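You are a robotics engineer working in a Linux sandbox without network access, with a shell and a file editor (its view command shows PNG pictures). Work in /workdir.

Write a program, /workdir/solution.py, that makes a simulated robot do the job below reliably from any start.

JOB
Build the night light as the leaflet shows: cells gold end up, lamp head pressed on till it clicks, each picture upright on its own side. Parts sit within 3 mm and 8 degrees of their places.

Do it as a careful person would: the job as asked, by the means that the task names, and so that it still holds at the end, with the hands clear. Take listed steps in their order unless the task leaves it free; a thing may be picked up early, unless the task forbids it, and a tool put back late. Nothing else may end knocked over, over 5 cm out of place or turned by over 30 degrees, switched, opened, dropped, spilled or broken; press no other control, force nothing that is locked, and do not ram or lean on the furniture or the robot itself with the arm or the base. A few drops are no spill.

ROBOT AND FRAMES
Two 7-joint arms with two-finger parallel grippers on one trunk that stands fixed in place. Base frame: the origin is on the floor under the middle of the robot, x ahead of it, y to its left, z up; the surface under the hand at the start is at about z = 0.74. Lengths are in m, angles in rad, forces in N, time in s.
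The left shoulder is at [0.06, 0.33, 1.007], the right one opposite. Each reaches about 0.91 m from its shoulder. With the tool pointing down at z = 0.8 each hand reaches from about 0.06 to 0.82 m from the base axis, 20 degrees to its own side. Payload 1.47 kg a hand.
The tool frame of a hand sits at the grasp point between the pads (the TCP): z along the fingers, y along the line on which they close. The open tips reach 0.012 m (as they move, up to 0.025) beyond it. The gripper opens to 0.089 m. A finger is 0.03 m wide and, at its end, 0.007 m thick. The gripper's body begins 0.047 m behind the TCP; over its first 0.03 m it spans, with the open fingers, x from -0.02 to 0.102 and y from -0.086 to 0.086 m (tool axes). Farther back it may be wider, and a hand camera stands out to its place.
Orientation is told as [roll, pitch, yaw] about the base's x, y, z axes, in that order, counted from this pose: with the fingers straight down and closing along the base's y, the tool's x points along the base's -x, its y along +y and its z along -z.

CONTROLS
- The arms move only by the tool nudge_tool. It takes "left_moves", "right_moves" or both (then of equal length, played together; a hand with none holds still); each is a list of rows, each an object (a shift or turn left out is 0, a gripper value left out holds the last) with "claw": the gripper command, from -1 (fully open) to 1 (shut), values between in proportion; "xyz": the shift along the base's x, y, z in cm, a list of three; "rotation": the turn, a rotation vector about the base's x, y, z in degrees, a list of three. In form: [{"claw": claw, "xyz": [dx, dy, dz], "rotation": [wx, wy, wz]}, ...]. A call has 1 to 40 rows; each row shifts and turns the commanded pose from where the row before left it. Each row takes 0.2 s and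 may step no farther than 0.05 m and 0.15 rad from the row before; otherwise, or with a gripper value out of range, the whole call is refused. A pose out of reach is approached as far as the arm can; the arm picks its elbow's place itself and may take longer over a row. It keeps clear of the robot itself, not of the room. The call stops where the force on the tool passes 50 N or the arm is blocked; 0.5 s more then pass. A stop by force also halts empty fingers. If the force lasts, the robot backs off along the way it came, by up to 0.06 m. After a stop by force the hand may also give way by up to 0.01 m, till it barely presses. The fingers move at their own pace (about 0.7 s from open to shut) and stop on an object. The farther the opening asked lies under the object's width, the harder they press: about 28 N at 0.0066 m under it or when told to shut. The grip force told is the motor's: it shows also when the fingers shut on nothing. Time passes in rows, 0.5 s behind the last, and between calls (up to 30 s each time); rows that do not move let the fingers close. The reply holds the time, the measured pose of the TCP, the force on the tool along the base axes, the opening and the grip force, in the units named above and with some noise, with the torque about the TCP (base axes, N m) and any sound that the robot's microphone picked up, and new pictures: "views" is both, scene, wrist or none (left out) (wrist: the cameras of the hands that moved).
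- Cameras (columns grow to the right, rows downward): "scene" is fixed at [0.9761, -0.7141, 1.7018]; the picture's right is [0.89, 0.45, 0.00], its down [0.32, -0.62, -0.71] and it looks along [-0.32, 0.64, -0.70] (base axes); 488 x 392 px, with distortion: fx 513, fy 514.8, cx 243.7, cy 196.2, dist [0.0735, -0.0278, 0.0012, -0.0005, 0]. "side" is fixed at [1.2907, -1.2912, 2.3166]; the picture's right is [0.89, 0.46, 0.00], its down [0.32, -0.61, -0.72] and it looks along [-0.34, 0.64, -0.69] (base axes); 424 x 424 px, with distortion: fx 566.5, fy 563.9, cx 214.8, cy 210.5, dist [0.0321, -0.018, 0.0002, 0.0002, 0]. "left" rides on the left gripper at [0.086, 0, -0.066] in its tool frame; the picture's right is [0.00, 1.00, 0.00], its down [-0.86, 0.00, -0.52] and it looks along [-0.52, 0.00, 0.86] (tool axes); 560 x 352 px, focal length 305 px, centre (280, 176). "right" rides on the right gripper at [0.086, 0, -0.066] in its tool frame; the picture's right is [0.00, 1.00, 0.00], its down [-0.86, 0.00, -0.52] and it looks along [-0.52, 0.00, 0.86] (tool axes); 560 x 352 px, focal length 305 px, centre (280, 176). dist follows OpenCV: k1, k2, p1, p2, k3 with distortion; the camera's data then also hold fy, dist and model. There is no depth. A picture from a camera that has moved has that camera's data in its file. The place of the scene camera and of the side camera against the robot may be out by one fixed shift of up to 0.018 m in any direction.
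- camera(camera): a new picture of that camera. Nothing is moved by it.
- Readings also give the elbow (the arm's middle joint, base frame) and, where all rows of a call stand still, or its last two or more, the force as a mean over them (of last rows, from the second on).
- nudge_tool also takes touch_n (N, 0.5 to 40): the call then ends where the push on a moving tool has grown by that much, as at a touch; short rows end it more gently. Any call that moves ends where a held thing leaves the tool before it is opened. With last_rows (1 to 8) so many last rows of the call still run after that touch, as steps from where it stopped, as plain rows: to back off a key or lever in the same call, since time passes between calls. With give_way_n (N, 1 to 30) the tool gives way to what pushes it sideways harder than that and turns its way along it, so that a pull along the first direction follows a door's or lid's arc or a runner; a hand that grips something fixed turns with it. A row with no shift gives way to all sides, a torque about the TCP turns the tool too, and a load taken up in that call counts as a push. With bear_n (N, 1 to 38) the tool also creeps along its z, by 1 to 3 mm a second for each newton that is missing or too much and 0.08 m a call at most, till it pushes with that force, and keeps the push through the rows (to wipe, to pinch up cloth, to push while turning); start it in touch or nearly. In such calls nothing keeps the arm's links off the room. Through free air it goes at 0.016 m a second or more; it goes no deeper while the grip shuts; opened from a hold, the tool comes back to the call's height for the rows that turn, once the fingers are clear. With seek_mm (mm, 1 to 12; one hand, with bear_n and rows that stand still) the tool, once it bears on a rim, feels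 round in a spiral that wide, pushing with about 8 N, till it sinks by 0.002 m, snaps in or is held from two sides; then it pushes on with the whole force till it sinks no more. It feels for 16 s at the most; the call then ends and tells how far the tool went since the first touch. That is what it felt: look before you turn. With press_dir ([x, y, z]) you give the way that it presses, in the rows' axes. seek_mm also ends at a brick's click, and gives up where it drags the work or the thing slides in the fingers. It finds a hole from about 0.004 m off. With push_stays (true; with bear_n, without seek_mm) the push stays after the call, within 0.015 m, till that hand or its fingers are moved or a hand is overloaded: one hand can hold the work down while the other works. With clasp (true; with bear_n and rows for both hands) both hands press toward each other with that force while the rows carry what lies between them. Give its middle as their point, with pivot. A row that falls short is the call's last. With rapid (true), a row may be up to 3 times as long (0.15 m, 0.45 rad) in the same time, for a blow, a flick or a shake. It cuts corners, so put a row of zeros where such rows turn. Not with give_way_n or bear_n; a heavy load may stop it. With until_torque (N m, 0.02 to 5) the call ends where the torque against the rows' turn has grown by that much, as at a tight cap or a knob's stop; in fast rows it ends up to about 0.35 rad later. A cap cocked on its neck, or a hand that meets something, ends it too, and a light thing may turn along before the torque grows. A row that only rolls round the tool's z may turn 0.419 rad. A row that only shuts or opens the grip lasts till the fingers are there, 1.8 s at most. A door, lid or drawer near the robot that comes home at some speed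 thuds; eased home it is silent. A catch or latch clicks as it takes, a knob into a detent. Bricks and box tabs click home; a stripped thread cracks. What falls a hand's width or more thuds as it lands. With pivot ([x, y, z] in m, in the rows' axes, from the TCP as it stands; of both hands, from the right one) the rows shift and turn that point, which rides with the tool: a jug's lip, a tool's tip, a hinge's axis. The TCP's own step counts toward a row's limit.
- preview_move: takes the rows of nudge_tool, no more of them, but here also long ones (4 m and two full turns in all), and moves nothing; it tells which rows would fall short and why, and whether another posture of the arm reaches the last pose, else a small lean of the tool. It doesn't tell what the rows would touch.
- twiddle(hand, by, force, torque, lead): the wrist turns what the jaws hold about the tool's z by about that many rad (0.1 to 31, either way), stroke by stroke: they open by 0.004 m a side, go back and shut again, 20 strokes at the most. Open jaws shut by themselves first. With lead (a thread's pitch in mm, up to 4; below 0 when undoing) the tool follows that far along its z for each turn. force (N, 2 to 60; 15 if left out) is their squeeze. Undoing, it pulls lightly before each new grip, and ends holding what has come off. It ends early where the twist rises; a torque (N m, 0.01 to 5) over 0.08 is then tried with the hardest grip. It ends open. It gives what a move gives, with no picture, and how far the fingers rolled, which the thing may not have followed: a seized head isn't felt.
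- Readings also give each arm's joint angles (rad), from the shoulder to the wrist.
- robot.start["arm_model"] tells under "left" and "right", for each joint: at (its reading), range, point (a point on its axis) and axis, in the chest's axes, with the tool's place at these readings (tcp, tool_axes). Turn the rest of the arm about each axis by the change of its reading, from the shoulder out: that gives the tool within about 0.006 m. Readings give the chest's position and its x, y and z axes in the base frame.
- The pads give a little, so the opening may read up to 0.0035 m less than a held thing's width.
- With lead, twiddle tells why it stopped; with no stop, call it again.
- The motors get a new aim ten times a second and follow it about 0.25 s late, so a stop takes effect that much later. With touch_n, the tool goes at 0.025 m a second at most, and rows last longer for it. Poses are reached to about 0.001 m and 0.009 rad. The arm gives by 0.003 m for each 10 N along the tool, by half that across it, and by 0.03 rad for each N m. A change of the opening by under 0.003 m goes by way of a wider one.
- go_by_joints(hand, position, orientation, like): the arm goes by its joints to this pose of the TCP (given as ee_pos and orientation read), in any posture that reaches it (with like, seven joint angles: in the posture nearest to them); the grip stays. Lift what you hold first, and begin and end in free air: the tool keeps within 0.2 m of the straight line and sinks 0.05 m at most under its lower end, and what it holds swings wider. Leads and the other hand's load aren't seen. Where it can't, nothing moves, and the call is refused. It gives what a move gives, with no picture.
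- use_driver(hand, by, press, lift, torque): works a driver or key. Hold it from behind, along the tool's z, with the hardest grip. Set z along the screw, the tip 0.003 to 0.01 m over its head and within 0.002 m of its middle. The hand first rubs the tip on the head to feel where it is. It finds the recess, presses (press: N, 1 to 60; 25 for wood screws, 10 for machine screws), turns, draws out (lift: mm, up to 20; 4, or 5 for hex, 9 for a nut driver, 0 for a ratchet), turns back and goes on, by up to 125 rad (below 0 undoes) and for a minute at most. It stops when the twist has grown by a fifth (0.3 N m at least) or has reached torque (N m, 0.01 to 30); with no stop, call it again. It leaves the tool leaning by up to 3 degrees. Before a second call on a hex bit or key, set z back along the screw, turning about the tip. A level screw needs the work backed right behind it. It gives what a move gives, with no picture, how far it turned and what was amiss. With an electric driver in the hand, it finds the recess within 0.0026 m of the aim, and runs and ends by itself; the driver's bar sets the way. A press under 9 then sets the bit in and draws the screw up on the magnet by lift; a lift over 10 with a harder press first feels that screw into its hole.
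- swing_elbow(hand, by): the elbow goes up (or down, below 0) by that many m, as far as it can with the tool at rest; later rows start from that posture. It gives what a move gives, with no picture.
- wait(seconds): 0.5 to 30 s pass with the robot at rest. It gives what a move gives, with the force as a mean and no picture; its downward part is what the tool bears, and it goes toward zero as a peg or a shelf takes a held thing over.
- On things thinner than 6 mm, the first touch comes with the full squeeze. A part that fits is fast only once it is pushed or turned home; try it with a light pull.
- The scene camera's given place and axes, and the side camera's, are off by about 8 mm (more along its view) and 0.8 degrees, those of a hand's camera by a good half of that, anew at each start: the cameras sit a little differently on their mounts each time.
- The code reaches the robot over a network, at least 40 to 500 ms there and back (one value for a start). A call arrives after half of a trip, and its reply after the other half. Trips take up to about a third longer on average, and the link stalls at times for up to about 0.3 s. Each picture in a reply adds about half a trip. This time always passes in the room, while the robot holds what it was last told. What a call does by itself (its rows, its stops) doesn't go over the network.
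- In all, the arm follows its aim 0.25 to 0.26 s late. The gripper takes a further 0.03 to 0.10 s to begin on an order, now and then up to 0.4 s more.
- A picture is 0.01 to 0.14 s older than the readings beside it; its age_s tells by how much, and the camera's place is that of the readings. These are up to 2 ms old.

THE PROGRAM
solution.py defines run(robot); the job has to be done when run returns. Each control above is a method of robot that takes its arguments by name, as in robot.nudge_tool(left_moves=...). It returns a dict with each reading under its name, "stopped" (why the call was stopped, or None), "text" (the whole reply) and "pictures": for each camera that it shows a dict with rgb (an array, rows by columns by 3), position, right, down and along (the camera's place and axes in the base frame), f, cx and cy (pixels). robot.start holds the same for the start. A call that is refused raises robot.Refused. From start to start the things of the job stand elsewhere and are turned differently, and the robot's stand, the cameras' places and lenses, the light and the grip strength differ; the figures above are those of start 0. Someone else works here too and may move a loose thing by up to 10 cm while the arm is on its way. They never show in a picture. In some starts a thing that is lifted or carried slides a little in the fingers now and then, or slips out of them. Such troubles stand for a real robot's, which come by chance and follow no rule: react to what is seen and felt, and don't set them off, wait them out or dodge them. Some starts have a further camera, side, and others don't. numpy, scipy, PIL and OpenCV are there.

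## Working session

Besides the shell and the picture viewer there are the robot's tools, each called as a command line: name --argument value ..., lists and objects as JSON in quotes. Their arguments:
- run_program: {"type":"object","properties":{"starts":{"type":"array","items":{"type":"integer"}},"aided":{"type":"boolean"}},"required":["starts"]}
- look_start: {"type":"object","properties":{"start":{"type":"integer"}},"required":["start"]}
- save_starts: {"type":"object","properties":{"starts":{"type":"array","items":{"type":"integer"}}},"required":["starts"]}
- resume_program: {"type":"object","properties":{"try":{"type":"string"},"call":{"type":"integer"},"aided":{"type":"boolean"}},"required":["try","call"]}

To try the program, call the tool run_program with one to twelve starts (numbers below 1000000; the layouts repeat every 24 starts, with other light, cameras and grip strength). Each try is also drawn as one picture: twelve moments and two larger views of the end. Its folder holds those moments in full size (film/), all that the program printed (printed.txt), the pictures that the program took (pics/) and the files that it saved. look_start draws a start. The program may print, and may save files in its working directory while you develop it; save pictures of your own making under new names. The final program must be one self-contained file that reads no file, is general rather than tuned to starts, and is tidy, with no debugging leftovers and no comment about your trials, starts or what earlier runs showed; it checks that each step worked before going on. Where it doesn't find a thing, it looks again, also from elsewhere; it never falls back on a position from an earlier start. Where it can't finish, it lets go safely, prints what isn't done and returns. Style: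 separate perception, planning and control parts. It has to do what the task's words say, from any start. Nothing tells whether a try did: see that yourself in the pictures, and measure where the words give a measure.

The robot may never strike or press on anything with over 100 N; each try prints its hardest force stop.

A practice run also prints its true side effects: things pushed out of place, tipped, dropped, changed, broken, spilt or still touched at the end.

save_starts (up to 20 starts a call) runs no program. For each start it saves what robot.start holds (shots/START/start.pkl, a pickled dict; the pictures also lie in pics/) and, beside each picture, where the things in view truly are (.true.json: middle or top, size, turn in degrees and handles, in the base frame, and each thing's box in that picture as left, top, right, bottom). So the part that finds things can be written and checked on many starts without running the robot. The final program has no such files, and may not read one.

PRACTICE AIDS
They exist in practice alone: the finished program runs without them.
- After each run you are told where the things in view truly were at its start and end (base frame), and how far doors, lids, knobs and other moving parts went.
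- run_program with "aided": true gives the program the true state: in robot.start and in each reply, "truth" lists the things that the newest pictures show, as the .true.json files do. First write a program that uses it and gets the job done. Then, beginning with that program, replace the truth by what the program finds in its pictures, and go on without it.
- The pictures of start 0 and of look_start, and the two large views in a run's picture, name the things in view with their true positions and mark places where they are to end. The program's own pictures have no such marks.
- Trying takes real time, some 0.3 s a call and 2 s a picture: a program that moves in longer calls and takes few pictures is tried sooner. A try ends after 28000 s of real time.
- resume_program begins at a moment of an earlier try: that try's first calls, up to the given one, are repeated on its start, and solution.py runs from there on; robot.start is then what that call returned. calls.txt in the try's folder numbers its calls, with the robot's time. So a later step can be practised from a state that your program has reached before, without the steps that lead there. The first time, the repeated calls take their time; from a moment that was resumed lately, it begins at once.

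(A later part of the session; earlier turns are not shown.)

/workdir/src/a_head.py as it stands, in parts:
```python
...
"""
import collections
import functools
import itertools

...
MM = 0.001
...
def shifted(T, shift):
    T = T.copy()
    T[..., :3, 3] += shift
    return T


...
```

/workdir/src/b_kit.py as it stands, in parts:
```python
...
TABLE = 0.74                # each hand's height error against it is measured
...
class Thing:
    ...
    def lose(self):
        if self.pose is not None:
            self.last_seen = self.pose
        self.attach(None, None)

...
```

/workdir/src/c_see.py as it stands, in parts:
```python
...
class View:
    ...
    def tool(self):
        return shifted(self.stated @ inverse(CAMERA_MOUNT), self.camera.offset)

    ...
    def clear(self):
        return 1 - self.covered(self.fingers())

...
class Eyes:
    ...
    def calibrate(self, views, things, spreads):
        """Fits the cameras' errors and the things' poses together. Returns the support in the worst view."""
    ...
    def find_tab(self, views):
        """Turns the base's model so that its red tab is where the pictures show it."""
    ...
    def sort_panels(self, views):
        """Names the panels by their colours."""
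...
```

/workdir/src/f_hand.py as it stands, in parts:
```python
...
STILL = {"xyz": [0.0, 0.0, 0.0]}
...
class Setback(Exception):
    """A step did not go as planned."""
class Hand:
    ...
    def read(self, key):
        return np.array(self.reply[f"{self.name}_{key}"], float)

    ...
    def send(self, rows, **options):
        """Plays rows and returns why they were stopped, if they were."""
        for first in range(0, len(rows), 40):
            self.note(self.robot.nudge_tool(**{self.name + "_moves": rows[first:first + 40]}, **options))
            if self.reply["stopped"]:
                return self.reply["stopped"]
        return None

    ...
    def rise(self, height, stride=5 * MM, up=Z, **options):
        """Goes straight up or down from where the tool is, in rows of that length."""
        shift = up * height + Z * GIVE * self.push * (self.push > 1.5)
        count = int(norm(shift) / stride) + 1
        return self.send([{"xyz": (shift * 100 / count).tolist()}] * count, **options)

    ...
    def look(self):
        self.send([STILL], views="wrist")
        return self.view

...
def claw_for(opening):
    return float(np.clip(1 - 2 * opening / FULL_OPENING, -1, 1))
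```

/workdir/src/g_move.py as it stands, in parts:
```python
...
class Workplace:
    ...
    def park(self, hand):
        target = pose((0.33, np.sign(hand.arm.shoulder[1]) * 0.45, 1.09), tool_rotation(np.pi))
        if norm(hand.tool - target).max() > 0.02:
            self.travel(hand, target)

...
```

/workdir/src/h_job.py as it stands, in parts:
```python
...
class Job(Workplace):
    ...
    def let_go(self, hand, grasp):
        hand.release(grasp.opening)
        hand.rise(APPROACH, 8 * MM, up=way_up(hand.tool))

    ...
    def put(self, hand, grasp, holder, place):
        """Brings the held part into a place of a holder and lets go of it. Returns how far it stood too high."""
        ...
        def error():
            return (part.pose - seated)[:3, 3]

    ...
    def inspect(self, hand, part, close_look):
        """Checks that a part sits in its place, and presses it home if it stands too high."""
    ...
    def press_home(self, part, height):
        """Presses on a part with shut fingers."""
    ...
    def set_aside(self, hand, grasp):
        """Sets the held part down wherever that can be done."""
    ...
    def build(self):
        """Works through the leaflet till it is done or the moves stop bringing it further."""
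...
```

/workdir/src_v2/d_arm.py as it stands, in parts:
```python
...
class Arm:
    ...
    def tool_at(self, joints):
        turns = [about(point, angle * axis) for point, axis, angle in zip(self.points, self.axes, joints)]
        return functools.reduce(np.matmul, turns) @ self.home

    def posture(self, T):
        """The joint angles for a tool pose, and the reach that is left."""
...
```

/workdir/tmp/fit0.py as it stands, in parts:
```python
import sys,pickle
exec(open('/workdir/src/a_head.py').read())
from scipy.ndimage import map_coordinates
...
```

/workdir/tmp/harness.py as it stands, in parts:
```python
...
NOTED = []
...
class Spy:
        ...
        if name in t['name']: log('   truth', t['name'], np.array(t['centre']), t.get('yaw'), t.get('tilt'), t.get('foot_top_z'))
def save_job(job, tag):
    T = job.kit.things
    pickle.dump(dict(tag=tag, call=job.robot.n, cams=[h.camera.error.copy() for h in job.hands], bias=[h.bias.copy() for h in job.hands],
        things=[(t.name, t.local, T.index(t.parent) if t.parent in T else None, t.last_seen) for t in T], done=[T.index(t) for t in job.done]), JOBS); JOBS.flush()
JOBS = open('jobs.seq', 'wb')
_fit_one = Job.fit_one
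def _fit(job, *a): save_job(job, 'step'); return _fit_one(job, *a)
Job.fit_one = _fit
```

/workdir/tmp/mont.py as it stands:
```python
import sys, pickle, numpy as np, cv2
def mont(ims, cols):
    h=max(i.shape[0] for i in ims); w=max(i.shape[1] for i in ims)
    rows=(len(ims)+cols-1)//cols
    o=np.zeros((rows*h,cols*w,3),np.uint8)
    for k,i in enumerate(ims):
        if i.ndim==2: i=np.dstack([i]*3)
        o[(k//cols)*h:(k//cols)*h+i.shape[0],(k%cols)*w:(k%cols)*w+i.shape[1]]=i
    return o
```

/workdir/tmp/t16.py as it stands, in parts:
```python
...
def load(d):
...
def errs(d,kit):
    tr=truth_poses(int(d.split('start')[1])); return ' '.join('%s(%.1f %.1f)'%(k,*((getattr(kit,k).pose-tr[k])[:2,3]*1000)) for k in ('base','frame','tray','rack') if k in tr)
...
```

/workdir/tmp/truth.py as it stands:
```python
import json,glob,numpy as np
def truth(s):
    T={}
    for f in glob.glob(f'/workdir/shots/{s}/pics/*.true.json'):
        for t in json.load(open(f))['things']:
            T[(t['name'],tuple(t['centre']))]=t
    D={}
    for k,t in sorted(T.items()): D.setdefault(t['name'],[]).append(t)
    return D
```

```bash
cd /workdir && cat src/g_move.py src/h_job.py
```

```text
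# ----------------------------------------------------------------------------
# Control: moving about and looking
# ----------------------------------------------------------------------------

MOUNT_SPREAD = np.array([0.004, 0.004, 0.008, 0.008, 0.008, 0.008])


class Moved(Setback):
    """A thing was found at another place."""


class Workplace:
    """Both hands and what they know of the table."""

    def __init__(self, robot):
        self.robot, self.kit = robot, Kit()
        self.eyes = Eyes(self.kit)
        self.hands = [Hand(robot, name) for name in HANDS]
        self.active = None
        self.usual_support = {}     # for things that are hard to see
        self.area = None            # the outline of a part of the table

    # Moving

    def obstacles(self, *but):
        return Obstacles(thing for thing in self.kit.known()
                         if thing not in but and all(thing.root is not hand.mount for hand in self.hands))

    def go(self, hand, target, watch=None):
        """Takes the hand to a pose, after the other one has made way."""
        if self.active is not hand:
            for other in self.hands:
                if other is not hand:
                    self.park(other)
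            self.active = hand
        self.travel(hand, target, watch)

    def park(self, hand):
        target = pose((0.33, np.sign(hand.arm.shoulder[1]) * 0.45, 1.09), tool_rotation(np.pi))
        if norm(hand.tool - target).max() > 0.02:
            self.travel(hand, target)

    def travel(self, hand, target, watch=None):
        """Goes up, across and down. Before it goes lower than the top of watch, it looks that this is in its place."""
        hand.ease()
        here, body = hand.tool, hand.body()
        dip = watch.top() + 8 * MM - lowest(placed(body, target)) if watch else 0
        way = route(hand.arm, self.obstacles(), body, here, target, hand.read("joint angles"), target[2, 3] + dip)
        if way is None:
            raise Setback(f"there is no free way for the {hand.name} arm")
        if way[0] is not here:
            hand.move(way[0])
        hand.swing(way[1])
        if dip > 15 * MM:
            self.follow(hand, hand.look(), watch)
        if way[1] is not target:
            hand.move(target, **({"touch_n": 8} if hand.held else {}))

    # Looking

    def look_from(self, hand, target):
        self.go(hand, target)
        if not hand.held:
            hand.set_opening(FULL_OPENING)
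        return hand.look()

    def look_down(self, hand, spot, height):
        arm = hand.arm
        azimuth = arm.azimuth(spot)
        R = tool_rotation(azimuth + np.pi, np.radians(31))
        for distance in np.arange(max(norm((spot - arm.shoulder)[:2]), 0.42), 0.3, -0.02):
            eye = np.r_[arm.shoulder[:2] + distance * np.array([np.cos(azimuth), np.sin(azimuth)]), height]
            target = pose(eye - R @ CAMERA_MOUNT[:3, 3], R)
            if arm.strain(target) < 0.5:
                break
        return self.look_from(hand, target)

    def look_around(self, hand, point, distance=0.2):
        """Views of a point from several sides, as far as the hand gets there."""
        views, obstacles = [], self.obstacles()
        body = hand.body(None if hand.held else FULL_OPENING)
        for turned in (-1.9, 0.0, 1.9):
            heading = hand.arm.azimuth(point) + np.pi + turned
            for tilt, far in itertools.product((0, 20, 40), (distance, distance + 0.05, distance + 0.1)):
                R = tool_rotation(heading, np.radians(tilt if turned == 0 else 0))
                target = pose(point - R @ apply(CAMERA_MOUNT, Z * far), R)
                if hand.arm.strain(target) < 0.7 and obstacles.clearance(placed(body, target)) > 0.02:
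                    views.append(self.look_from(hand, target))
                    break
        return views

    def nearest_hand(self, point):
        return min(self.hands, key=lambda hand: norm((point - hand.arm.shoulder)[:2]) - 0.1 * (hand is self.active))

    def find(self, thing, centre, radius, views):
        """Searches the views for a thing on the table, adding views from other places till it is found."""
        for x, y in ((0, 0), (-1, 1), (-1, -1), (1, -1), (1, 1), (0, 0)):
            if len(views) > 1:
                before, confidence = thing.pose, self.eyes.search(views, thing, centre, radius)
                log("search", thing.name, confidence, thing.pose[:3, 3])
                if confidence > FOUND:
                    return
                thing.pose = before
            spot = centre + np.array([x, y, 0]) * radius / 2
            views.append(self.look_down(self.nearest_hand(spot), spot, 1.15))
        raise Setback(f"the {thing.name} was not found")

    def follow(self, hand, view, thing):
        """Measures a thing on the table again. If it is not there, looks for it and raises Moved."""
        before, middle = thing.pose, thing.middle
        enough = min(IN_PLACE, 0.85 * self.usual_support.get(thing, 1))
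        support = self.eyes.refit([view], thing, enough)
        if support is None or support >= enough:
            return
        show(self, view, "gone")
        if thing in self.kit.parts:
            thing.lose()
            self.recover(thing)
        else:
            self.find(thing, middle, 0.16, [])
            thing.pose = min(thing.pose @ symmetries(thing.shape), key=lambda T: abs(wrap(yaw_of(T) - yaw_of(before))))
        if norm(thing.middle - middle) < 4 * MM:
            self.usual_support[thing] = support
        raise Moved(f"the {thing.name} keeps moving")

    def examine(self, part, views=()):
        """Measures a part from close by, in whatever pose it has. Says whether it is there; if not, it counts as lost."""
        views = list(views) + self.look_around(self.nearest_hand(part.middle), part.middle)
        part.attach(None, part.pose)
        confidence = self.eyes.make_out(views, part)
        log("examined", part.name, confidence, part.middle, part.pose[:3, 2])
        if confidence > MADE_OUT:
            self.eyes.settle(part)
            log("settled", part.parent and part.parent.name, part.middle, part.pose[:3, 2])
        for view in views[-3:]: show(self, view, "examined")
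        if confidence <= MADE_OUT:
            part.lose()
        return confidence > MADE_OUT

    def check_others(self, views, spot):
        """Measures again what a part that fell at that spot may have knocked."""
        for thing in self.kit.known():
            if thing.pose is None or thing is self.kit.leaflet or norm((thing.middle - spot)[:2]) > 0.25:
                continue
            if thing in (self.kit.base, self.kit.tray, self.kit.rack):
                self.eyes.refit(views, thing, 0.5)
            else:
                support, count = self.eyes.support(views, thing)
                log("other", thing.name, support, count)
                if support < 0.5 and count > 80:
                    self.examine(thing, views)

    def recover(self, part):
        """Looks for a lost part, first where it was last seen and then all around."""
        centre, views = apply(part.last_seen, part.shape.middle) * (1, 1, 0) + Z * TABLE, []
        for x, y in ((0, 0), (-0.1, 0.1), (-0.1, -0.1), (0.1, -0.1), (0.1, 0.1), (0, 0.25), (0, -0.25)):
            spot, first = centre + (x, y, 0), not views
            new = self.look_around(self.nearest_hand(spot), spot, 0.34)
            views += new + [self.look_down(self.nearest_hand(spot), spot, 1.13)]
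            for view in views[-len(new) - 1:]: show(self, view, "lost")
            if first:
                self.check_others(views, centre)
            for part.pose in self.eyes.search_fallen(views, part, spot, 0.24)[:2]:
                if self.examine(part, views[-4:]):
                    return
        part.last_seen = pose(centre)
        raise Setback(f"the {part.name} was not found")

    # The first survey

    def survey(self):
        """Finds all things and calibrates the hand cameras on them."""
        kit, scene = self.kit, self.robot.start["pictures"]["scene"]
        middle = scene["position"] + scene["along"] * (TABLE + 0.04 - scene["position"][2]) / scene["along"][2]
        for hand in self.hands:
            hand.rise(max(1.09 - hand.tool[2, 3], 0), 0.04)
        left, right = self.hands
        views = [self.look_down(hand, middle + (x, y, 0), 1.17)
                 for hand, x, y in ((left, -0.12, 0.1), (left, 0.1, 0.1), (right, -0.1, -0.15), (right, 0.12, -0.15))]
        for thing in kit.loose:
            self.find(thing, middle, 0.45, views)
        for hand in (right, left):
            views += self.look_around(hand, apply(kit.base.pose, Z * 0.02))
        tray_middle = apply(kit.tray.pose, (0, 0.027, 0.09))
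        views += self.look_around(self.nearest_hand(tray_middle), tray_middle)
        spreads = {left.camera: np.r_[MOUNT_SPREAD, 0, 0, 0.002], right.camera: np.r_[MOUNT_SPREAD, 0.002, 0.002, 0.002]}
        marks = kit.base, kit.frame, kit.tray, kit.rack
        for _ in range(3):
            worst = self.eyes.calibrate(views, marks, spreads)
            log("calibrated", worst)
            if worst > IN_PLACE:
                break
        self.eyes.find_tab(views)
        self.eyes.sort_panels(views)
        for post in kit.posts:
            self.eyes.find_grooves(views, post)
        self.eyes.fit(views, {thing: self.eyes.resting(thing) for thing in marks}, spreads)
        for hand in self.hands:
            hand.mount.pose = hand.tool
            log("camera", hand.name, hand.camera.error * 1000)
        for thing in (kit.lamp, kit.roof, kit.leaflet):
            self.eyes.locate(views, thing, reach=9 * MM)
        for thing in kit.loose:
            log("found", thing.name, thing.pose[:3, 3], np.degrees(yaw_of(thing.pose)), self.eyes.confidence(views, thing))
        feet = [apply(thing.pose, thing.shape.surface) for thing in kit.loose if thing is not kit.leaflet]
        feet.append(apply(kit.leaflet.pose, grid((-0.2, 0.2), [0], [0])))
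        self.area = cv2.convexHull(np.float32(np.vstack(feet)[:, :2]))[:, 0]

# ----------------------------------------------------------------------------
# Control: the job
# ----------------------------------------------------------------------------

class Job(Workplace):

    # Deciding what to do next

    def fit_for(self, part, holder):
        return (FITS if holder is self.kit.base else HOLDER_FITS)[part.kind]

    def stance(self, hand, obstacles, grasp, part, holder, poses, affordable=np.inf):
        """Of the poses on a holder (or on the table) the best to bring a part to with a grasp: its cost and index."""
        if holder is None:
            return best_stance(hand.arm, obstacles, grasp, poses, APPROACH, affordable)
        short = grasp.short * (holder is self.kit.base)
        return best_stance(hand.arm, obstacles, grasp, shifted(holder.pose @ poses, Z * short),
                           self.fit_for(part, holder).hover - short, affordable)

    def plan(self, part, grasps, goals):
        """The cheapest way to bring a part to one of the goals, each a holder, poses on that and a cost.

        Returns the cost and a Move, or None for that.
        """
        obstacles, best, turns = self.obstacles(part), (np.inf, None), symmetries(part.shape)
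        for grasp, hand in itertools.product(sorted(grasps, key=lambda grasp: grasp.cost), self.hands):
            cost = grasp.cost + 0.08 * (hand is not self.active)
            pick, k = best_stance(hand.arm, obstacles, grasp, part.pose @ turns, APPROACH, best[0] - cost)
            for holder, poses, extra in goals if k is not None else ():
                put, n = self.stance(hand, obstacles, grasp, part, holder, poses, best[0] - cost - pick - extra)
                if cost + pick + put + extra < best[0]:
                    best = cost + pick + put + extra, Move(part, turns[k], hand, grasp, holder, poses[n])
        return best

    def plan_fitting(self, part, place):
        goals = [(self.kit.base, place @ symmetries(part.shape), 0)]
        cost, move = self.plan(part, grasps_for(part.kind), goals)
        if move is None and part.parent is None and part.kind in ("post", "panel"):
            return self.plan(part, side_grasps_for(part.kind), goals)
        return cost, move

    def stopovers(self, part):
        """Goals at which a part can be set down to be gripped anew."""
        shape, obstacles, turns = part.shape, self.obstacles(part), symmetries(part.shape)
        goals = [(holder, place @ turns, 0.5) for holder, place in self.kit.places_of(part) if holder is not self.kit.base]
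        extent = shape.surface - shape.middle
        if part.kind not in ("post", "panel"):
            yaws = np.array([upright(0, 0, 0, yaw) for yaw in np.arange(24) * np.pi / 12])
            for spot in free_spots(obstacles, self.area, norm(extent[:, :2]).max() + 0.02):
                goals.append((None, shifted(yaws, spot), 2 * abs(self.distance(spot) - 0.5)))
        if part.kind not in ("frame", "roof"):
            rolls = {"panel": (1, 3), "post": range(4)}.get(part.kind, (0, 2))
            for spot in free_spots(obstacles, self.area, norm(extent).max() + 0.008):
                outwards = self.nearest_hand(spot).arm.azimuth(spot)
                for aside in (0, -0.6, 0.6, -1.2, 1.2):     # its top towards the arm, which then grips it easily
                    lying = pose(spot, turn(Z * (outwards + aside)) @ turn(-Y * np.pi / 2))
                    poses = [on_table(shape, lying @ seat(0, 0, 0, k) @ pose(-shape.middle)) for k in rolls]
                    goals.append((None, np.array(poses), 4 + abs(aside) + 4 * abs(self.distance(spot) - 0.55)))
        return goals

    def distance(self, point):
        return min(norm((point - hand.arm.shoulder)[:2]) for hand in self.hands)

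    def choose(self, parts):
        """Shares out a step's places among its parts and takes the hardest pair first; a stopover if none can be done."""
        places = [[T for holder, T in self.kit.places_of(part) if holder is self.kit.base] for part in parts]
        plans = [[self.plan_fitting(part, T) for T in own] for part, own in zip(parts, places)]
        shares = itertools.permutations(range(len(parts))) if len(places[0]) > 1 else [[0] * len(parts)]
        share = min(([plans[i][j] for i, j in enumerate(order)] for order in shares),
                    key=lambda chosen: sum(min(cost, 20) for cost, _ in chosen))
        stuck = [part for part, (_, move) in zip(parts, share) if move is None]
        for part in stuck:
            cost, move = self.plan(part, grasps_for(part.kind) + side_grasps_for(part.kind), self.stopovers(part))
            if move and (move.holder is None or move.holder is not part.parent or norm((move.place - part.local)[:3, 3]) > MM):
                log("cost", cost)
                return move
        if len(stuck) == len(parts):
            raise Setback(f"no grasp reaches both the {parts[0].name} and its place")
        cost, move = max((plan for plan in share if plan[1]), key=lambda plan: plan[0] + 10 * (plan[1].part.parent is None))
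        log("cost", cost)
        return move

    # Handling a part

    def pick(self, hand, part, grasp):
        tips, up = Z * finger_reach(grasp.width), way_up(part.pose @ grasp.local)
        self.go(hand, shifted(part.pose @ grasp.local, up * APPROACH), watch=part.root)
        hand.set_opening(grasp.opening)
        view = hand.look()
        self.follow(hand, view, part.root)
        show(self, view, "pick")
        target = part.pose @ grasp.local
        hand.trim(shifted(target, up * APPROACH), tips, min(1.2 * MM, (grasp.opening - grasp.width) / 6))
        hand.rise((target - hand.tool)[:3, 3] @ up, up=up, touch_n=4)
        reached = hand.tool[2, 3] < target[2, 3] + 4 * MM
        if reached:
            hand.trim(target, tips, 1.0 * MM)
        if not (reached and hand.grip(part, grasp.width)):
            self.let_go(hand, grasp)
            part.lose()
            raise Setback(f"the fingers missed the {part.name}")
        log("gripped", hand.gap, part.local[:3, 3] * 1000, inverse(grasp.local)[:3, 3] * 1000)
        hand.rise(FITS[part.kind].lift, up=up)
        self.measure_held(hand, hand.look())

    def measure_held(self, hand, view):
        part = hand.held
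        before = part.pose
        support = self.eyes.in_hand(view, part, hand.pads)
        log("in hand", (inverse(before) @ part.pose)[:3, 3] * 1000, np.degrees(turn_vector((inverse(before) @ part.pose)[:3, :3])), support)
        show(self, view, "held")

    def let_go(self, hand, grasp):
        hand.release(grasp.opening)
        hand.rise(APPROACH, 8 * MM, up=way_up(hand.tool))

    def deliver(self, hand, grasp, holder, place):
        """Brings the held part to a place of a holder, or to a pose on the table, and checks that it is there."""
        part = hand.held
        if holder:
            height = self.put(hand, grasp, holder, place)
            self.inspect(hand, part, abs(height) < 4 * MM)
            return
        self.go(hand, shifted(place @ inverse(part.local), Z * 0.025))
        self.measure_held(hand, hand.look())
        hand.trim(shifted(place @ inverse(part.local), Z * 0.025), part.local[:3, 3], 2 * MM)
        hand.rise(-0.025 - OVERSHOOT, 1.5 * MM, touch_n=2)
        self.let_go(hand, grasp)
        part.pose = place
        self.examine(part)

    def put(self, hand, grasp, holder, place):
        """Brings the held part into a place of a holder and lets go of it. Returns how far it stood too high."""
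        part, poses, misses = hand.held, place @ symmetries(hand.held.shape), []
        for _ in range(4):
            _, k = self.stance(hand, self.obstacles(), grasp, part, holder, poses)
            if k is None:
                raise Setback(f"the place of the {part.name} is out of reach")
            try:
                hover = shifted(holder.pose @ poses[k] @ inverse(part.local), Z * self.fit_for(part, holder).hover)
                self.go(hand, hover, watch=holder)
                while len(misses) < 9:
                    height = self.insert(hand, grasp.short * (holder is self.kit.base), holder, poses[k], misses)
                    if height is not None:
                        self.let_go(hand, grasp)
                        part.attach(holder, poses[k])
                        return height
                break
            except Moved:
                continue
        raise Setback(f"the {part.name} does not go into its place")

    def insert(self, hand, short, holder, place, misses):
        """One try from above, down to short of the seat. Returns how far the part ended over that, or None if it met the rim."""
        part, view = hand.held, hand.look()
        self.follow(hand, view, holder)
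        self.measure_held(hand, view)
        fit, seated = self.fit_for(part, holder), holder.pose @ place

        def error():
            return (part.pose - seated)[:3, 3]

        aim = next_aim(misses, fit.play) + Z * fit.hover
        hand.trim(shifted(seated @ inverse(part.local), aim), part.local[:3, 3])
        log("  aim", aim * 1000, error() * 1000, np.degrees(turn_vector(part.pose[:3, :3] @ seated[:3, :3].T)))
        hand.lower(error()[2], fit.entry, short or -OVERSHOOT, fit.touch)
        log("  down", error() * 1000, hand.push)
        if fit.entry - fit.safe > error()[2] > short + 3 * MM:
            hand.lower(error()[2], fit.entry, short or -OVERSHOOT, fit.force)
            log("  more", error() * 1000, hand.push)
        landed = error()
        if landed[2] < fit.entry - fit.safe and not short:
            hand.ease()
            self.measure_held(hand, hand.look())
            log("  seen", error() * 1000)
        if error()[2] < fit.entry - fit.safe:
            return error()[2] - short
        log("  MISS")
        misses.append(landed)
        hand.rise(fit.hover - error()[2])
        return None

    def inspect(self, hand, part, close_look):
        """Checks that a part sits in its place, and presses it home if it stands too high."""
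        holder, place = part.parent, part.local
        views = [hand.look()] if close_look else []
        for _ in range(4):
            part.local = place
            views = views or self.look_around(hand, apply(part.pose, PRESS_POINTS[part.kind] * MM))
            self.eyes.refit(views, holder)
            height, support = self.eyes.height_in_place(views, part)
            log("placed", height * 1000, support, len(views))
            for view in views[:2]: show(self, view, "after")
            if support > IN_PLACE and height < 2 * MM:
                part.local = place
                return
            if not close_look:
                if support < IN_PLACE:
                    break
                self.press_home(part, height)
            views, close_look = [], False
        part.lose()
        raise Setback(f"the {part.name} does not sit in its place")

    def press_home(self, part, height):
        """Presses on a part with shut fingers."""
        obstacles, point = self.obstacles(part), PRESS_POINTS[part.kind]
        poses = part.pose @ symmetries(part.shape)
        poses = poses[poses[:, 2] @ np.r_[point * MM, 1] > np.max(poses[:, 2] @ np.r_[point * MM, 1]) - MM]
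        options = []
        for tilt, heading, hand in itertools.product((0, 12, 24, 35), (0, 90, 180, 270), self.hands):
            grasp = Grasp(point, 0, 0, 0, heading, tilt)
            cost, k = best_stance(hand.arm, obstacles, grasp, poses, 0.02, np.inf)
            if k is not None:
                options.append((cost + grasp.cost + 0.1 * (hand is not self.active), hand, poses[k] @ grasp.local))
        if not options:
            raise Setback(f"the {part.name} can't be pressed home")
        _, hand, target = min(options, key=lambda option: option[0])
        hand.set_opening(0)
        self.go(hand, shifted(target, Z * 0.02))
        hand.rise(-0.045 - height, 1.5 * MM, touch_n=FITS[part.kind].force + 8)
        hand.rise(0.03)

    def set_aside(self, hand, grasp):
        """Sets the held part down wherever that can be done."""
        part, obstacles, options = hand.held, self.obstacles(), []
        for holder, poses, extra in self.stopovers(part):
            cost, k = self.stance(hand, obstacles, grasp, part, holder, poses)
            if k is not None:
                options.append((cost + extra, holder, poses[k]))
        if not options:
            raise Setback(f"there is no place to set the {part.name} down")
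        self.deliver(hand, grasp, *min(options, key=lambda option: option[0])[1:])

    # The whole job

    def advance(self):
        """Makes the next move."""
        for hand in self.hands:
            if hand.held:
                self.set_aside(hand, hand.grasp)
        for part in self.kit.parts:
            if part.pose is None:
                self.recover(part)
        if self.kit.missing():
            part, turned, hand, grasp, holder, place = self.choose(self.kit.missing()[0])
            log("==", part.name, hand.name, np.degrees(tool_angles(grasp.local)), grasp.width, holder and holder.name, place[:3, 3], place[:3, 2])
            part.pose, hand.grasp = part.pose @ turned, grasp
            self.pick(hand, part, grasp)
            self.deliver(hand, grasp, holder, place)
            truth_log(self, part.name)

    def build(self):
        """Works through the leaflet till it is done or the moves stop bringing it further."""
        self.survey()
        fewest, moves = len(self.kit.parts), 0
        while self.kit.missing():
            left = sum(map(len, self.kit.missing()))
            fewest, moves = min(fewest, left), 1 if left < fewest else moves + 1
            try:
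                self.advance()
            except Setback as setback:
                log("SETBACK", setback)
                if moves >= 9:
                    raise
            if moves > 12:
                raise Setback("the moves bring it no further")
        for hand in self.hands:
            self.park(hand)
```

```bash
cd /workdir && ls tmp runs && cat tmp/dev.py tmp/dry.py
```

```text
runs:
003_start2
004_start0
005_start2
006_start2
007_start13
007_start19
008_start0
008_start12
008_start13
008_start15
008_start17
008_start20
008_start23
008_start3
008_start7
008_start9
009_start2
010_start0
010_start2
011_start0
011_start2
011_start20
011_start7
012_start100
012_start101
012_start102
012_start103
013_start104
013_start105
013_start106
013_start107
013_start108
013_start109
013_start110
013_start111
013_start112
013_start113
013_start114
013_start115

tmp:
base.py
dev.py
dry.py
exp1.py
exp2.py
fit0.py
harness.py
kin.py
m.png
m0.png
m1.png
m4.py
mont.py
o1.txt
o2.txt
pan.pkl
rect.py
replay.py
show.py
surv.py
surv_fit.pkl
sv
sv.py
t1.py
t10.py
t11.py
t12.py
t13.py
t14.py
t15.py
t16.py
t17.py
t18.py
t19.py
t2.py
t20.py
t3.py
t4.py
t5.py
t6.py
t7.py
t8.py
t9.py
truth.py
x0.pkl
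import sys,pickle,glob,re,time,os
sys.path.insert(0,'/workdir/tmp')
for f in sorted(glob.glob('/workdir/src/[a-f]_*.py')): exec(compile(open(f).read(),f,'exec'))
from truth import truth
from mont import mont
np.set_printoptions(precision=3,suppress=True,linewidth=170)
def overlay(eyes,view,things,s=2,spots=False,gamma=.65):
    im=cv2.resize((255*(np.clip(view.image[:,:,::-1],0,255)/255.)**gamma).astype(np.uint8),None,fx=s,fy=s,interpolation=cv2.INTER_CUBIC)
    for t in things:
        if t.pose is None: continue
        P,n=eyes.edges(view,t)
        sh,st=eyes.measure(view,P,n,2)
        for p,a,b in zip(view.project(P),sh,st): cv2.circle(im,tuple((((p+.5)*s-.5)*8).round().astype(int).tolist()),8,(0,255,0) if abs(a)<1.1 and b>.04 else (0,0,255),-1,cv2.LINE_AA,3)
    return im
def truth_poses(s):
    D=truth(s%24); o={}
    def T(t,off=(0,0,0)): return upright(t['centre'][0],t['centre'][1],TABLE,np.radians(t['yaw']))@pose(off)
    for k,n,off in (('base','night light base',(0,.002,0)),('frame','top frame',(0,0,0)),('roof','lantern roof',(0,0,0)),('lamp','lamp head',(0,0,0)),('leaflet','night light leaflet',(0,-.0965,0))):
        if n in D: o[k]=T(D[n][0],off)
    o['rack']=T(D['cat panel'][0],(0,-.02,0))
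    c=np.mean([t['centre'] for t in D['battery cell']],0) if 'battery cell' in D else None
    if c is not None: o['tray']=T({'centre':c,'yaw':D['battery cell'][0]['yaw']},(0,.055,0))
    return o
def cam_prior(first): return np.array([.004]*3+[.007]*3+([1e-5,1e-5,.004] if first else [.002,.002,.004]))
def load_survey(s):
    R=pickle.load(open('/workdir/tmp/surv_fit.pkl','rb'))[s]; D=pickle.load(open('/workdir/'+R['file'],'rb'))
    kit=Kit(); eyes=Eyes(kit); cams={h:Camera() for h in HANDS}
    for k,T in R['poses'].items(): getattr(kit,k).pose=T
    for h in HANDS: cams[h].error=R['cams'][h]; cams[h].calibrated=True
    return kit,eyes,[View(p,cams[h],.0888) for h,p in D['views']]
SURV=[0,3,7,9,12,13,15,17,19,20,23]
def crop(eyes,view,thing,r=.07,size=400,things=None,z=.02):
    c=apply(thing.pose,[0,0,z]); p=view.project(c); d=apply(inverse(view.pose),c)[2]; rp=r/d*view.focal; s=size/2/rp
    M=np.array([[s,0,size/2-s*p[0]],[0,s,size/2-s*p[1]]])
    im=cv2.warpAffine((255*(np.clip(view.image[:,:,::-1],0,255)/255.)**.65).astype(np.uint8),M,(size,size),flags=cv2.INTER_CUBIC)
    for t in ([thing] if things is None else things):
        P,n=eyes.edges(view,t); sh,st=eyes.measure(view,P,n,2)
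        for q,a,b in zip(view.project(P),sh,st): cv2.circle(im,tuple(((q*s+M[:,2])*8).round().astype(int).tolist()),8,(0,255,0) if abs(a)<1.1 and b>.04 else (0,0,255),-1,cv2.LINE_AA,3)
    return im
def replies(d):
    f=open(f'/workdir/runs/{d}/replies.pkl','rb'); R=[]
    while True:
        try: R.append(pickle.load(f))
        except EOFError: return R
def states(d):
    if os.path.exists(f'/workdir/runs/{d}/states.pkl'): return pickle.load(open(f'/workdir/runs/{d}/states.pkl','rb'))
    f=open(f'/workdir/runs/{d}/states.seq','rb'); R=[]
    while True:
        try: R.append(pickle.load(f))
        except EOFError: return R
def restore(S):
    kit=Kit(); eyes=Eyes(kit); cam=Camera(); cam.error=S['err'].copy(); cam.calibrated=True
    mount=Thing('hand',Shape(),S['tool']); held=None
    if S['things'][3][0]=='top frame': kit.things=kit.loose+kit.cells+kit.posts+list(kit.panels.values())
    for t,(name,T,p) in zip(kit.things,S['things']):
        t.attach(None,T); t.name=name
        if name.endswith(' panel'): t.shape=panel_shape(PANEL_COLOURS[name.split()[0]],PANEL_MOTIFS[name.split()[0]])
    for t,(name,T,p) in zip(kit.things,S['things']):
        if p is not None and T is not None:
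            P=mount if p=='hand' else kit.things[p]; t.attach(P,inverse(S['tool'] if p=='hand' else S['things'][p][1])@T)
            if p=='hand': held=t
    return kit,eyes,View(S['pic'],cam,S['gap']),held
def zoom(eyes,view,things,box,s=5,dots=True):
    x0,y0,x1,y1=box; M=np.array([[s,0,-s*x0],[0,s,-s*y0]],float)
    im=cv2.warpAffine((255*(np.clip(view.image[:,:,::-1],0,255)/255.)**.55).astype(np.uint8),M,((x1-x0)*s,(y1-y0)*s),flags=cv2.INTER_CUBIC)
    for t in things if dots else []:
        P,n=eyes.edges(view,t,False); sh,st=eyes.measure(view,P,n,2)
        for q,a,b in zip(view.project(P),sh,st): cv2.circle(im,tuple(((q*s+M[:,2])*8).round().astype(int).tolist()),12,(0,255,0) if abs(a)<1.1 and b>.04 else (0,0,255),-1,cv2.LINE_AA,3)
    return im
def sheet(ims,cols,out='/workdir/tmp/m.png'):
    h=max(i.shape[0] for i in ims); w=max(i.shape[1] for i in ims)
    ims=[np.pad(i,((0,h-i.shape[0]+2),(0,w-i.shape[1]+2),(0,0))) for i in ims]
    while len(ims)%cols: ims.append(np.zeros_like(ims[0]))
    cv2.imwrite(out,np.vstack([np.hstack(ims[i:i+cols]) for i in range(0,len(ims),cols)]))
"""kinematic dry run of the whole job with ideal arms and no vision"""
import sys,pickle,glob,time,copy
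sys.path.insert(0,'/workdir/tmp')
exec(open('/workdir/tmp/dev.py').read())
for f in sorted(glob.glob('/workdir/src/[g-z]_*.py')): exec(compile(open(f).read(),f,'exec'))
OUT=[]
def log(*a):
    if a[0]=='cost': OUT.append('%.1f'%a[1])
    if a[0]=='==': OUT[-1]=f"{a[1][:2]}{a[2][0].upper()}{a[3][1]:.0f}{'e' if a[4]>.08 else ''}:"+OUT[-1]
    if a[0]=='SETBACK': OUT.append('<<%s>>'%a[1])
def show(*a): pass
def truth_log(*a): pass
class Mock:
    Refused=KeyError
    def __init__(s,n):
        s.start=pickle.load(open(f'/workdir/shots/{n}/start.pkl','rb')); s.state={k:v for k,v in s.start.items() if k!='pictures'}; s.arms={h:Arm(s.start,h) for h in HANDS}; s.job=None; s.calls=0; s.looks=0
    def get(s,h):
        r,t,y=s.state[h+'_orientation']; return pose(s.state[h+'_ee_pos'],tool_rotation(y,t,r))
    def set(s,h,T):
        s.state[h+'_ee_pos']=T[:3,3]; s.state[h+'_orientation']=tool_angles(T); s.state[h+'_joint angles']=s.arms[h].posture(T)[0]
        if s.arms[h].posture(T)[1]<.002: OUT.append('<<reach %.0f>>'%(s.arms[h].posture(T)[1]*1000))
    def nudge_tool(s,**kw):
        h='left' if 'left_moves' in kw else 'right'; T=s.get(h); s.calls+=1; s.looks+='views' in kw
        hand=s.job.hands[HANDS.index(h)]
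        for r in kw[h+'_moves']:
            T=pose(T[:3,3]+np.array(r.get('xyz',[0,0,0]))/100,turn(np.radians(r.get('rotation',[0.,0,0])))@T[:3,:3])
            if 'claw' in r: s.state[h+'_finger_gap']=max(.0445*(1-r['claw']),s.width if r['claw']==1 else 0)
        if 'touch_n' in kw and hand.held and sum(r['xyz'][2] for r in kw[h+'_moves'])<0 and 'rotation' not in r and s.short==0: T=shifted(T,Z*OVERSHOOT)
        s.set(h,T); return dict(s.state,stopped=None)
    def go_by_joints(s,hand,position,orientation,like):
        s.calls+=1; r,t,y=orientation; s.set(hand,pose(position,tool_rotation(y,t,r))); return dict(s.state,stopped=None)
def dry(n,change=None):
    OUT.clear(); rb=Mock(n); job=rb.job=Job(rb); kit=job.kit; truth=truth_poses(n); E=job.eyes
    if change: change(truth)
    def search(views,thing,c,r):
        thing.pose=([truth[k] for k in truth if getattr(kit,k) is thing]+[upright(3,3,TABLE)])[0]; return 1
    def sort(views):
        P=list(kit.panels.values()); kit.panels=dict(moon=P[0],star=P[1],cat=P[2],cloud=P[3])
        for k,p in kit.panels.items(): p.name=k+' panel'
        OUT.append('views%d/%d'%tuple(sum(v.camera is h.camera for v in views) for h in job.hands))
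    E.search=search; E.fit=E.locate=E.find_tab=E.find_grooves=lambda *a,**k:None; E.sort_panels=sort
    E.support=lambda *a:(1,100); E.refit=E.confidence=E.in_hand=E.calibrate=lambda *a:1; E.height_in_place=lambda *a:(0,1)
    pick=job.pick
    def p2(hand,part,grasp): rb.width=grasp.width; rb.short=grasp.short; pick(hand,part,grasp)
    job.pick=p2; t0=time.time()
    try: job.build()
    except Setback as e: OUT.append('FAIL')
    out=[o for i,o in enumerate(OUT) if i==0 or o!=OUT[i-1] or o[0]!='<']
    print(n,'%.0fs'%(time.time()-t0),rb.calls,rb.looks,' '.join(out),flush=True)
if __name__=='__main__':
    for n in sys.argv[1:]: dry(int(n))
```

```bash
cd /workdir && grep -ho "heard[^/]*" runs/01[1-3]_*/log.txt | sort | uniq -c; grep -B6 -A8 "heard" runs/013_start104/log.txt | cut -c1-200; cat tmp/t17.py tmp/t16.py | head -80
```

```text
     17 heard: snap
      2 heard: thud
      #83 l 1r [  0.1   0.1 -20.6]  {'touch_n': 8} -> [598.7 -15.2 868.4] F [ 1.1  0.1 -0.7] g 0.0453  t 209.5 
      #84 l 1r [0. 0. 0.]  {'views': 'wrist'} -> [598.7 -15.2 868.5] F [-0.1  0.1 -0.4] g 0.0453  t 210.6 
follow base [ 0.1301 -0.0276  0.    ] 0.05425 0.9886 148
in hand [-0.0382  0.0513  0.0413] [-0.0001 -0.0015  0.0013] 0.9677
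   shown 13 held
  aim [ 0.  0. 49.] [-0.3  -0.51 48.06] [-0.2163 -0.0174 -0.1307]
      #85 l 25r [  0.    0.  -54.1]  {'touch_n': 7} -> [598.8 -14.8 820.6] F [0.2 0.5 1.1] g 0.0453 stopped in row 25 (left hand): the force on the tool changed by as muc t 217.4 heard: snap
  down [-0.2225  0.0719  0.1578] 1.1
      #86 l 1r [0. 0. 0.]  {'views': 'wrist'} -> [598.8 -14.8 820.6] F [0.4 0.  0.2] g 0.0453  t 218.6 
in hand [-0.0753  0.0217  0.0398] [ 0.0041  0.0003 -0.0004] 0.9669
   shown 14 held
  seen [-0.1347  0.0273  0.3236]
      #87 l 1r [0 0 0] (-0.3933)  -> [598.9 -14.8 820.5] F [-0.1  0.2 -0. ] g 0.0625  t 220.2 
      #88 l 6r [ 0.  0. 40.]   -> [598.8 -14.6 860.3] F [ 0.9 -0.1 -0.9] g 0.0625  t 222.3 
      #89 l 1r [0. 0. 0.]  {'views': 'wrist'} -> [598.8 -14.5 859.9] F [-0.   0.  -0.2] g 0.0625  t 223.6 
exec(open('/workdir/tmp/t16.py').read().split("if __name__")[0])
S=[]
def log(*a): S.append(a)
for d in sys.argv[1:]:
    kit,eyes,cams,views,names=load(d); things=(kit.base, kit.frame, kit.tray, kit.rack); S.clear()
    MS=np.array([0.004,.004,.008] + [0.008] * 3); t0=time.time()
    spreads = {cams['left']: np.r_[MS, 0, 0, 0.002], cams['right']: np.r_[MS, 0.002, 0.002, 0.002]}
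    w=eyes.calibrate(views,things,spreads)
    print(d,'worst %.2f'%w,'%.0fs'%(time.time()-t0),'sightings',' '.join('%.0f'%(100*a[2]) for a in S))
    for h in HANDS: print('  ',h,cams[h].error*1000)
    print('  ',errs(d,kit))
    if w<.8: table(kit,eyes,views,names,things)
    if os.environ.get('PIC'): sheet([overlay(eyes,v,things,1.3) for v,n in zip(views,names) if n=='r'],2)
exec(open('/workdir/tmp/dev.py').read())
def log(*a): pass
def load(d):
    D=pickle.load(open(f'/workdir/tmp/sv/{d}.pkl','rb')); kit=Kit(); eyes=Eyes(kit); cams={h:Camera() for h in HANDS}
    views=[View(p,cams[h],round(g,4)) for h,p,g in D['views']]; names=[h[0] for h,_,_ in D['views']]
    cache=f'/workdir/tmp/sv/{d}.rough'
    if os.path.exists(cache):
        for t,T in zip(kit.loose,pickle.load(open(cache,'rb'))): t.pose=T
    else:
        scene=D['start']['pictures']['scene']; middle = scene["position"] + scene["along"] * (TABLE + 0.04 - scene["position"][2]) / scene["along"][2]
        print('conf',[round(eyes.search(views[:4],t,middle,.45),2) for t in kit.loose])
        pickle.dump([t.pose for t in kit.loose],open(cache,'wb'))
    return kit,eyes,cams,views,names
def table(kit,eyes,views,names,things):
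    for t in things:
        print('%-13s'%t.name,' '.join('%s%3.0f'%(n,100*s) if c>40 else n+'  -' for n,(s,c) in zip(names,[eyes.support([v],t) for v in views])))
def errs(d,kit):
    tr=truth_poses(int(d.split('start')[1])); return ' '.join('%s(%.1f %.1f)'%(k,*((getattr(kit,k).pose-tr[k])[:2,3]*1000)) for k in ('base','frame','tray','rack') if k in tr)
if __name__=='__main__':
  for d in sys.argv[1:]:
    kit,eyes,cams,views,names=load(d); things=(kit.base, kit.frame, kit.tray, kit.rack)
    print(d,'rough',errs(d,kit))
    MS=np.array([0.004] * 3 + [0.007] * 3)
    spreads = {cams['left']: np.r_[MS, 0, 0, 0.004], cams['right']: np.r_[MS, 0.002, 0.002, 0.004]}
    eyes.fit(views, {thing: eyes.on_table(thing) for thing in things}, spreads, reaches=(10, 8, 6, 4, 3, 2, 1.5, 1.5))
    for h in HANDS: cams[h].calibrated=True; print(h,cams[h].error*1000)
    print(errs(d,kit)); table(kit,eyes,views,names,things)
```

```bash
cd /workdir && cat > src/i_run.py <<'EOF'


def run(robot):
    job = Job(robot)
    try:
        job.build()
    except Exception as trouble:
        log(traceback.format_exc())
        print(f"Stopped: {trouble}")
    job.clear_hands()
    missing = [part.name for parts in job.kit.missing() for part in parts]
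    print("Not fitted: " + ", ".join(missing) if missing else "The night light is built.")
EOF
python3 - <<'EOF'
import re
p='/workdir/src/h_job.py'; s=open(p).read()
s=s.replace('''                raise Setback("the moves bring it no further")
        for hand in self.hands:
            self.park(hand)
''','''                raise Setback("the moves bring it no further")

    def clear_hands(self):
        """Sets down what the hands still hold and takes them out of the way."""
        def drop_gently(hand):
            hand.rise(TABLE - hand.tool[2, 3], touch_n=2)
            self.let_go(hand, hand.grasp)

        for hand in sorted(self.hands, key=lambda hand: hand is not self.active):
            for way_out in (self.set_aside, drop_gently):
                with contextlib.suppress(Setback, self.robot.Refused):
                    if hand.held:
                        way_out(hand)
            with contextlib.suppress(Setback, self.robot.Refused):
                self.park(hand)
''')
s=s.replace('''    def set_aside(self, hand, grasp):
        """Sets the held part down wherever that can be done."""
        part, obstacles, options = hand.held, self.obstacles(), []''','''    def set_aside(self, hand):
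        """Sets the held part down wherever that can be done."""
        part, grasp, obstacles, options = hand.held, hand.grasp, self.obstacles(), []''')
s=s.replace("self.set_aside(hand, hand.grasp)","self.set_aside(hand)")
s=s.replace('''            height = self.put(hand, grasp, holder, place)
            self.inspect(hand, part, abs(height) < 4 * MM)
''','''            hand.sounds = ""
            height = self.put(hand, grasp, holder, place)
            if part is self.kit.lamp and "snap" not in hand.sounds:
                self.press_home(part, height)
            self.inspect(hand, part, abs(height) < 4 * MM and hand is self.active)
''')
open(p,'w').write(s)
p='/workdir/src/a_head.py'; s=open(p).read()
s=s.replace("import collections\n","import collections\nimport contextlib\n")
open(p,'w').write(s)
p='/workdir/tmp/harness.py'; s=open(p).read()
s=s[:s.index("def save_job")]+'''def save_job(job, tag):
    T = job.kit.things
    pickle.dump(dict(tag=tag, call=job.robot.n, cams=[h.camera.error.copy() for h in job.hands], bias=[h.bias.copy() for h in job.hands], area=job.area,
        active=job.active and job.active.name, things=[(t.name, t.local, T.index(t.parent) if t.parent in T else None, t.last_seen) for t in T]), JOBS); JOBS.flush()
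JOBS = open('jobs.seq', 'wb')
_advance = Job.advance
def _adv(job):
    save_job(job, 'step'); log('STEP call', job.robot.n); return _advance(job)
Job.advance = _adv
_run = run
def run(robot):
    import os
    log('cwd', os.getcwd())
    _run(Spy(robot))
    if NOTED: print('; '.join(NOTED)[:400])
'''
open(p,'w').write(s)
EOF
cat > tmp/stress.py <<'EOF'

# ---- deliberate drops, to practise the recovery ----
import zlib
_swing = Hand.swing
PLAN = {}
def _drop_swing(hand, target):
    if not PLAN:
        seed = zlib.crc32(np.array(hand.robot.start['pictures']['scene']['position']).round(3).tobytes())
        PLAN['rng'] = rng = np.random.default_rng(seed + SALT)
        PLAN['todo'] = {k: int(rng.integers(n)) for k, n in KINDS}
        log('drop plan', PLAN['todo'])
    part, rng = hand.held, PLAN['rng']
    if part and part.kind in PLAN['todo'] and not getattr(part, 'was_carried', False):
        part.was_carried = True
        PLAN['todo'][part.kind] -= 1
        if PLAN['todo'][part.kind] < 0:
            del PLAN['todo'][part.kind]
            share = rng.uniform(0.05, 0.85); q0 = hand.read('joint angles'); q1 = hand.arm.posture(target)[0]
            qa = hand.arm.posture(hand.tool)[0]
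            _swing(hand, hand.arm.tool_at(qa + share * (q1 - qa)))
            log('DROP', part.name, share, part.middle); NOTED.append('DROP ' + part.kind)
            grip, hand.grip_gap = hand.grip_gap, 0
            hand.send([{'claw': claw_for(grip + 0.012)}]); hand.send([STILL] * 5)
            part.pose = shifted(part.pose, rng.normal(size=3) * [0.02, 0.02, 0]); part.lose()
            hand.send([{'claw': 1.0}]); hand.look()
            truth_log_all(hand.robot)
            raise Setback(f'the {part.name} slipped out of the fingers')
    _swing(hand, target)
Hand.swing = _drop_swing
def truth_log_all(robot):
    for t in robot.last.get('truth') or []: log('   truth', t['name'], np.array(t['centre']), t.get('yaw'), t.get('tilt'))
SALT = 0
KINDS = (('cell', 2), ('post', 4))
EOF
./build.sh tmp/harness.py tmp/stress.py
rm -f tmp/sv/*.rough; ls tmp/sv | head -30
cat > tmp/t21.py <<'EOF'
exec(open('/workdir/tmp/t16.py').read().split("if __name__")[0])
S=[]
def log(*a): S.append(a)
for d in sys.argv[1:]:
    kit,eyes,cams,views,names=load(d); things=(kit.base, kit.frame, kit.tray, kit.rack); S.clear()
    MS=np.array([0.004,.004,.008] + [0.008] * 3); t0=time.time()
    spreads = {cams['left']: np.r_[MS, 0, 0, 0.002], cams['right']: np.r_[MS, 0.002, 0.002, 0.002]}
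    w=eyes.calibrate(views,things,spreads); eyes.find_tab(views); eyes.sort_panels(views)
    print(d,'worst %.2f'%w,errs(d,kit),[np.round(a[1],2) for a in S if a[0] in('colours',)],[kit.rack.children.index(p) for p in kit.panels.values()],flush=True)
EOF
(timeout 550 python3 tmp/t21.py $(ls tmp/sv | grep pkl | sed 's/.pkl//' | head -8) > tmp/o1.txt 2>&1 &) ; sleep 1; echo started
```

```text
2128 solution.py
011_start0.pkl
011_start2.pkl
011_start20.pkl
011_start7.pkl
012_start100.pkl
012_start101.pkl
012_start102.pkl
012_start103.pkl
started
```

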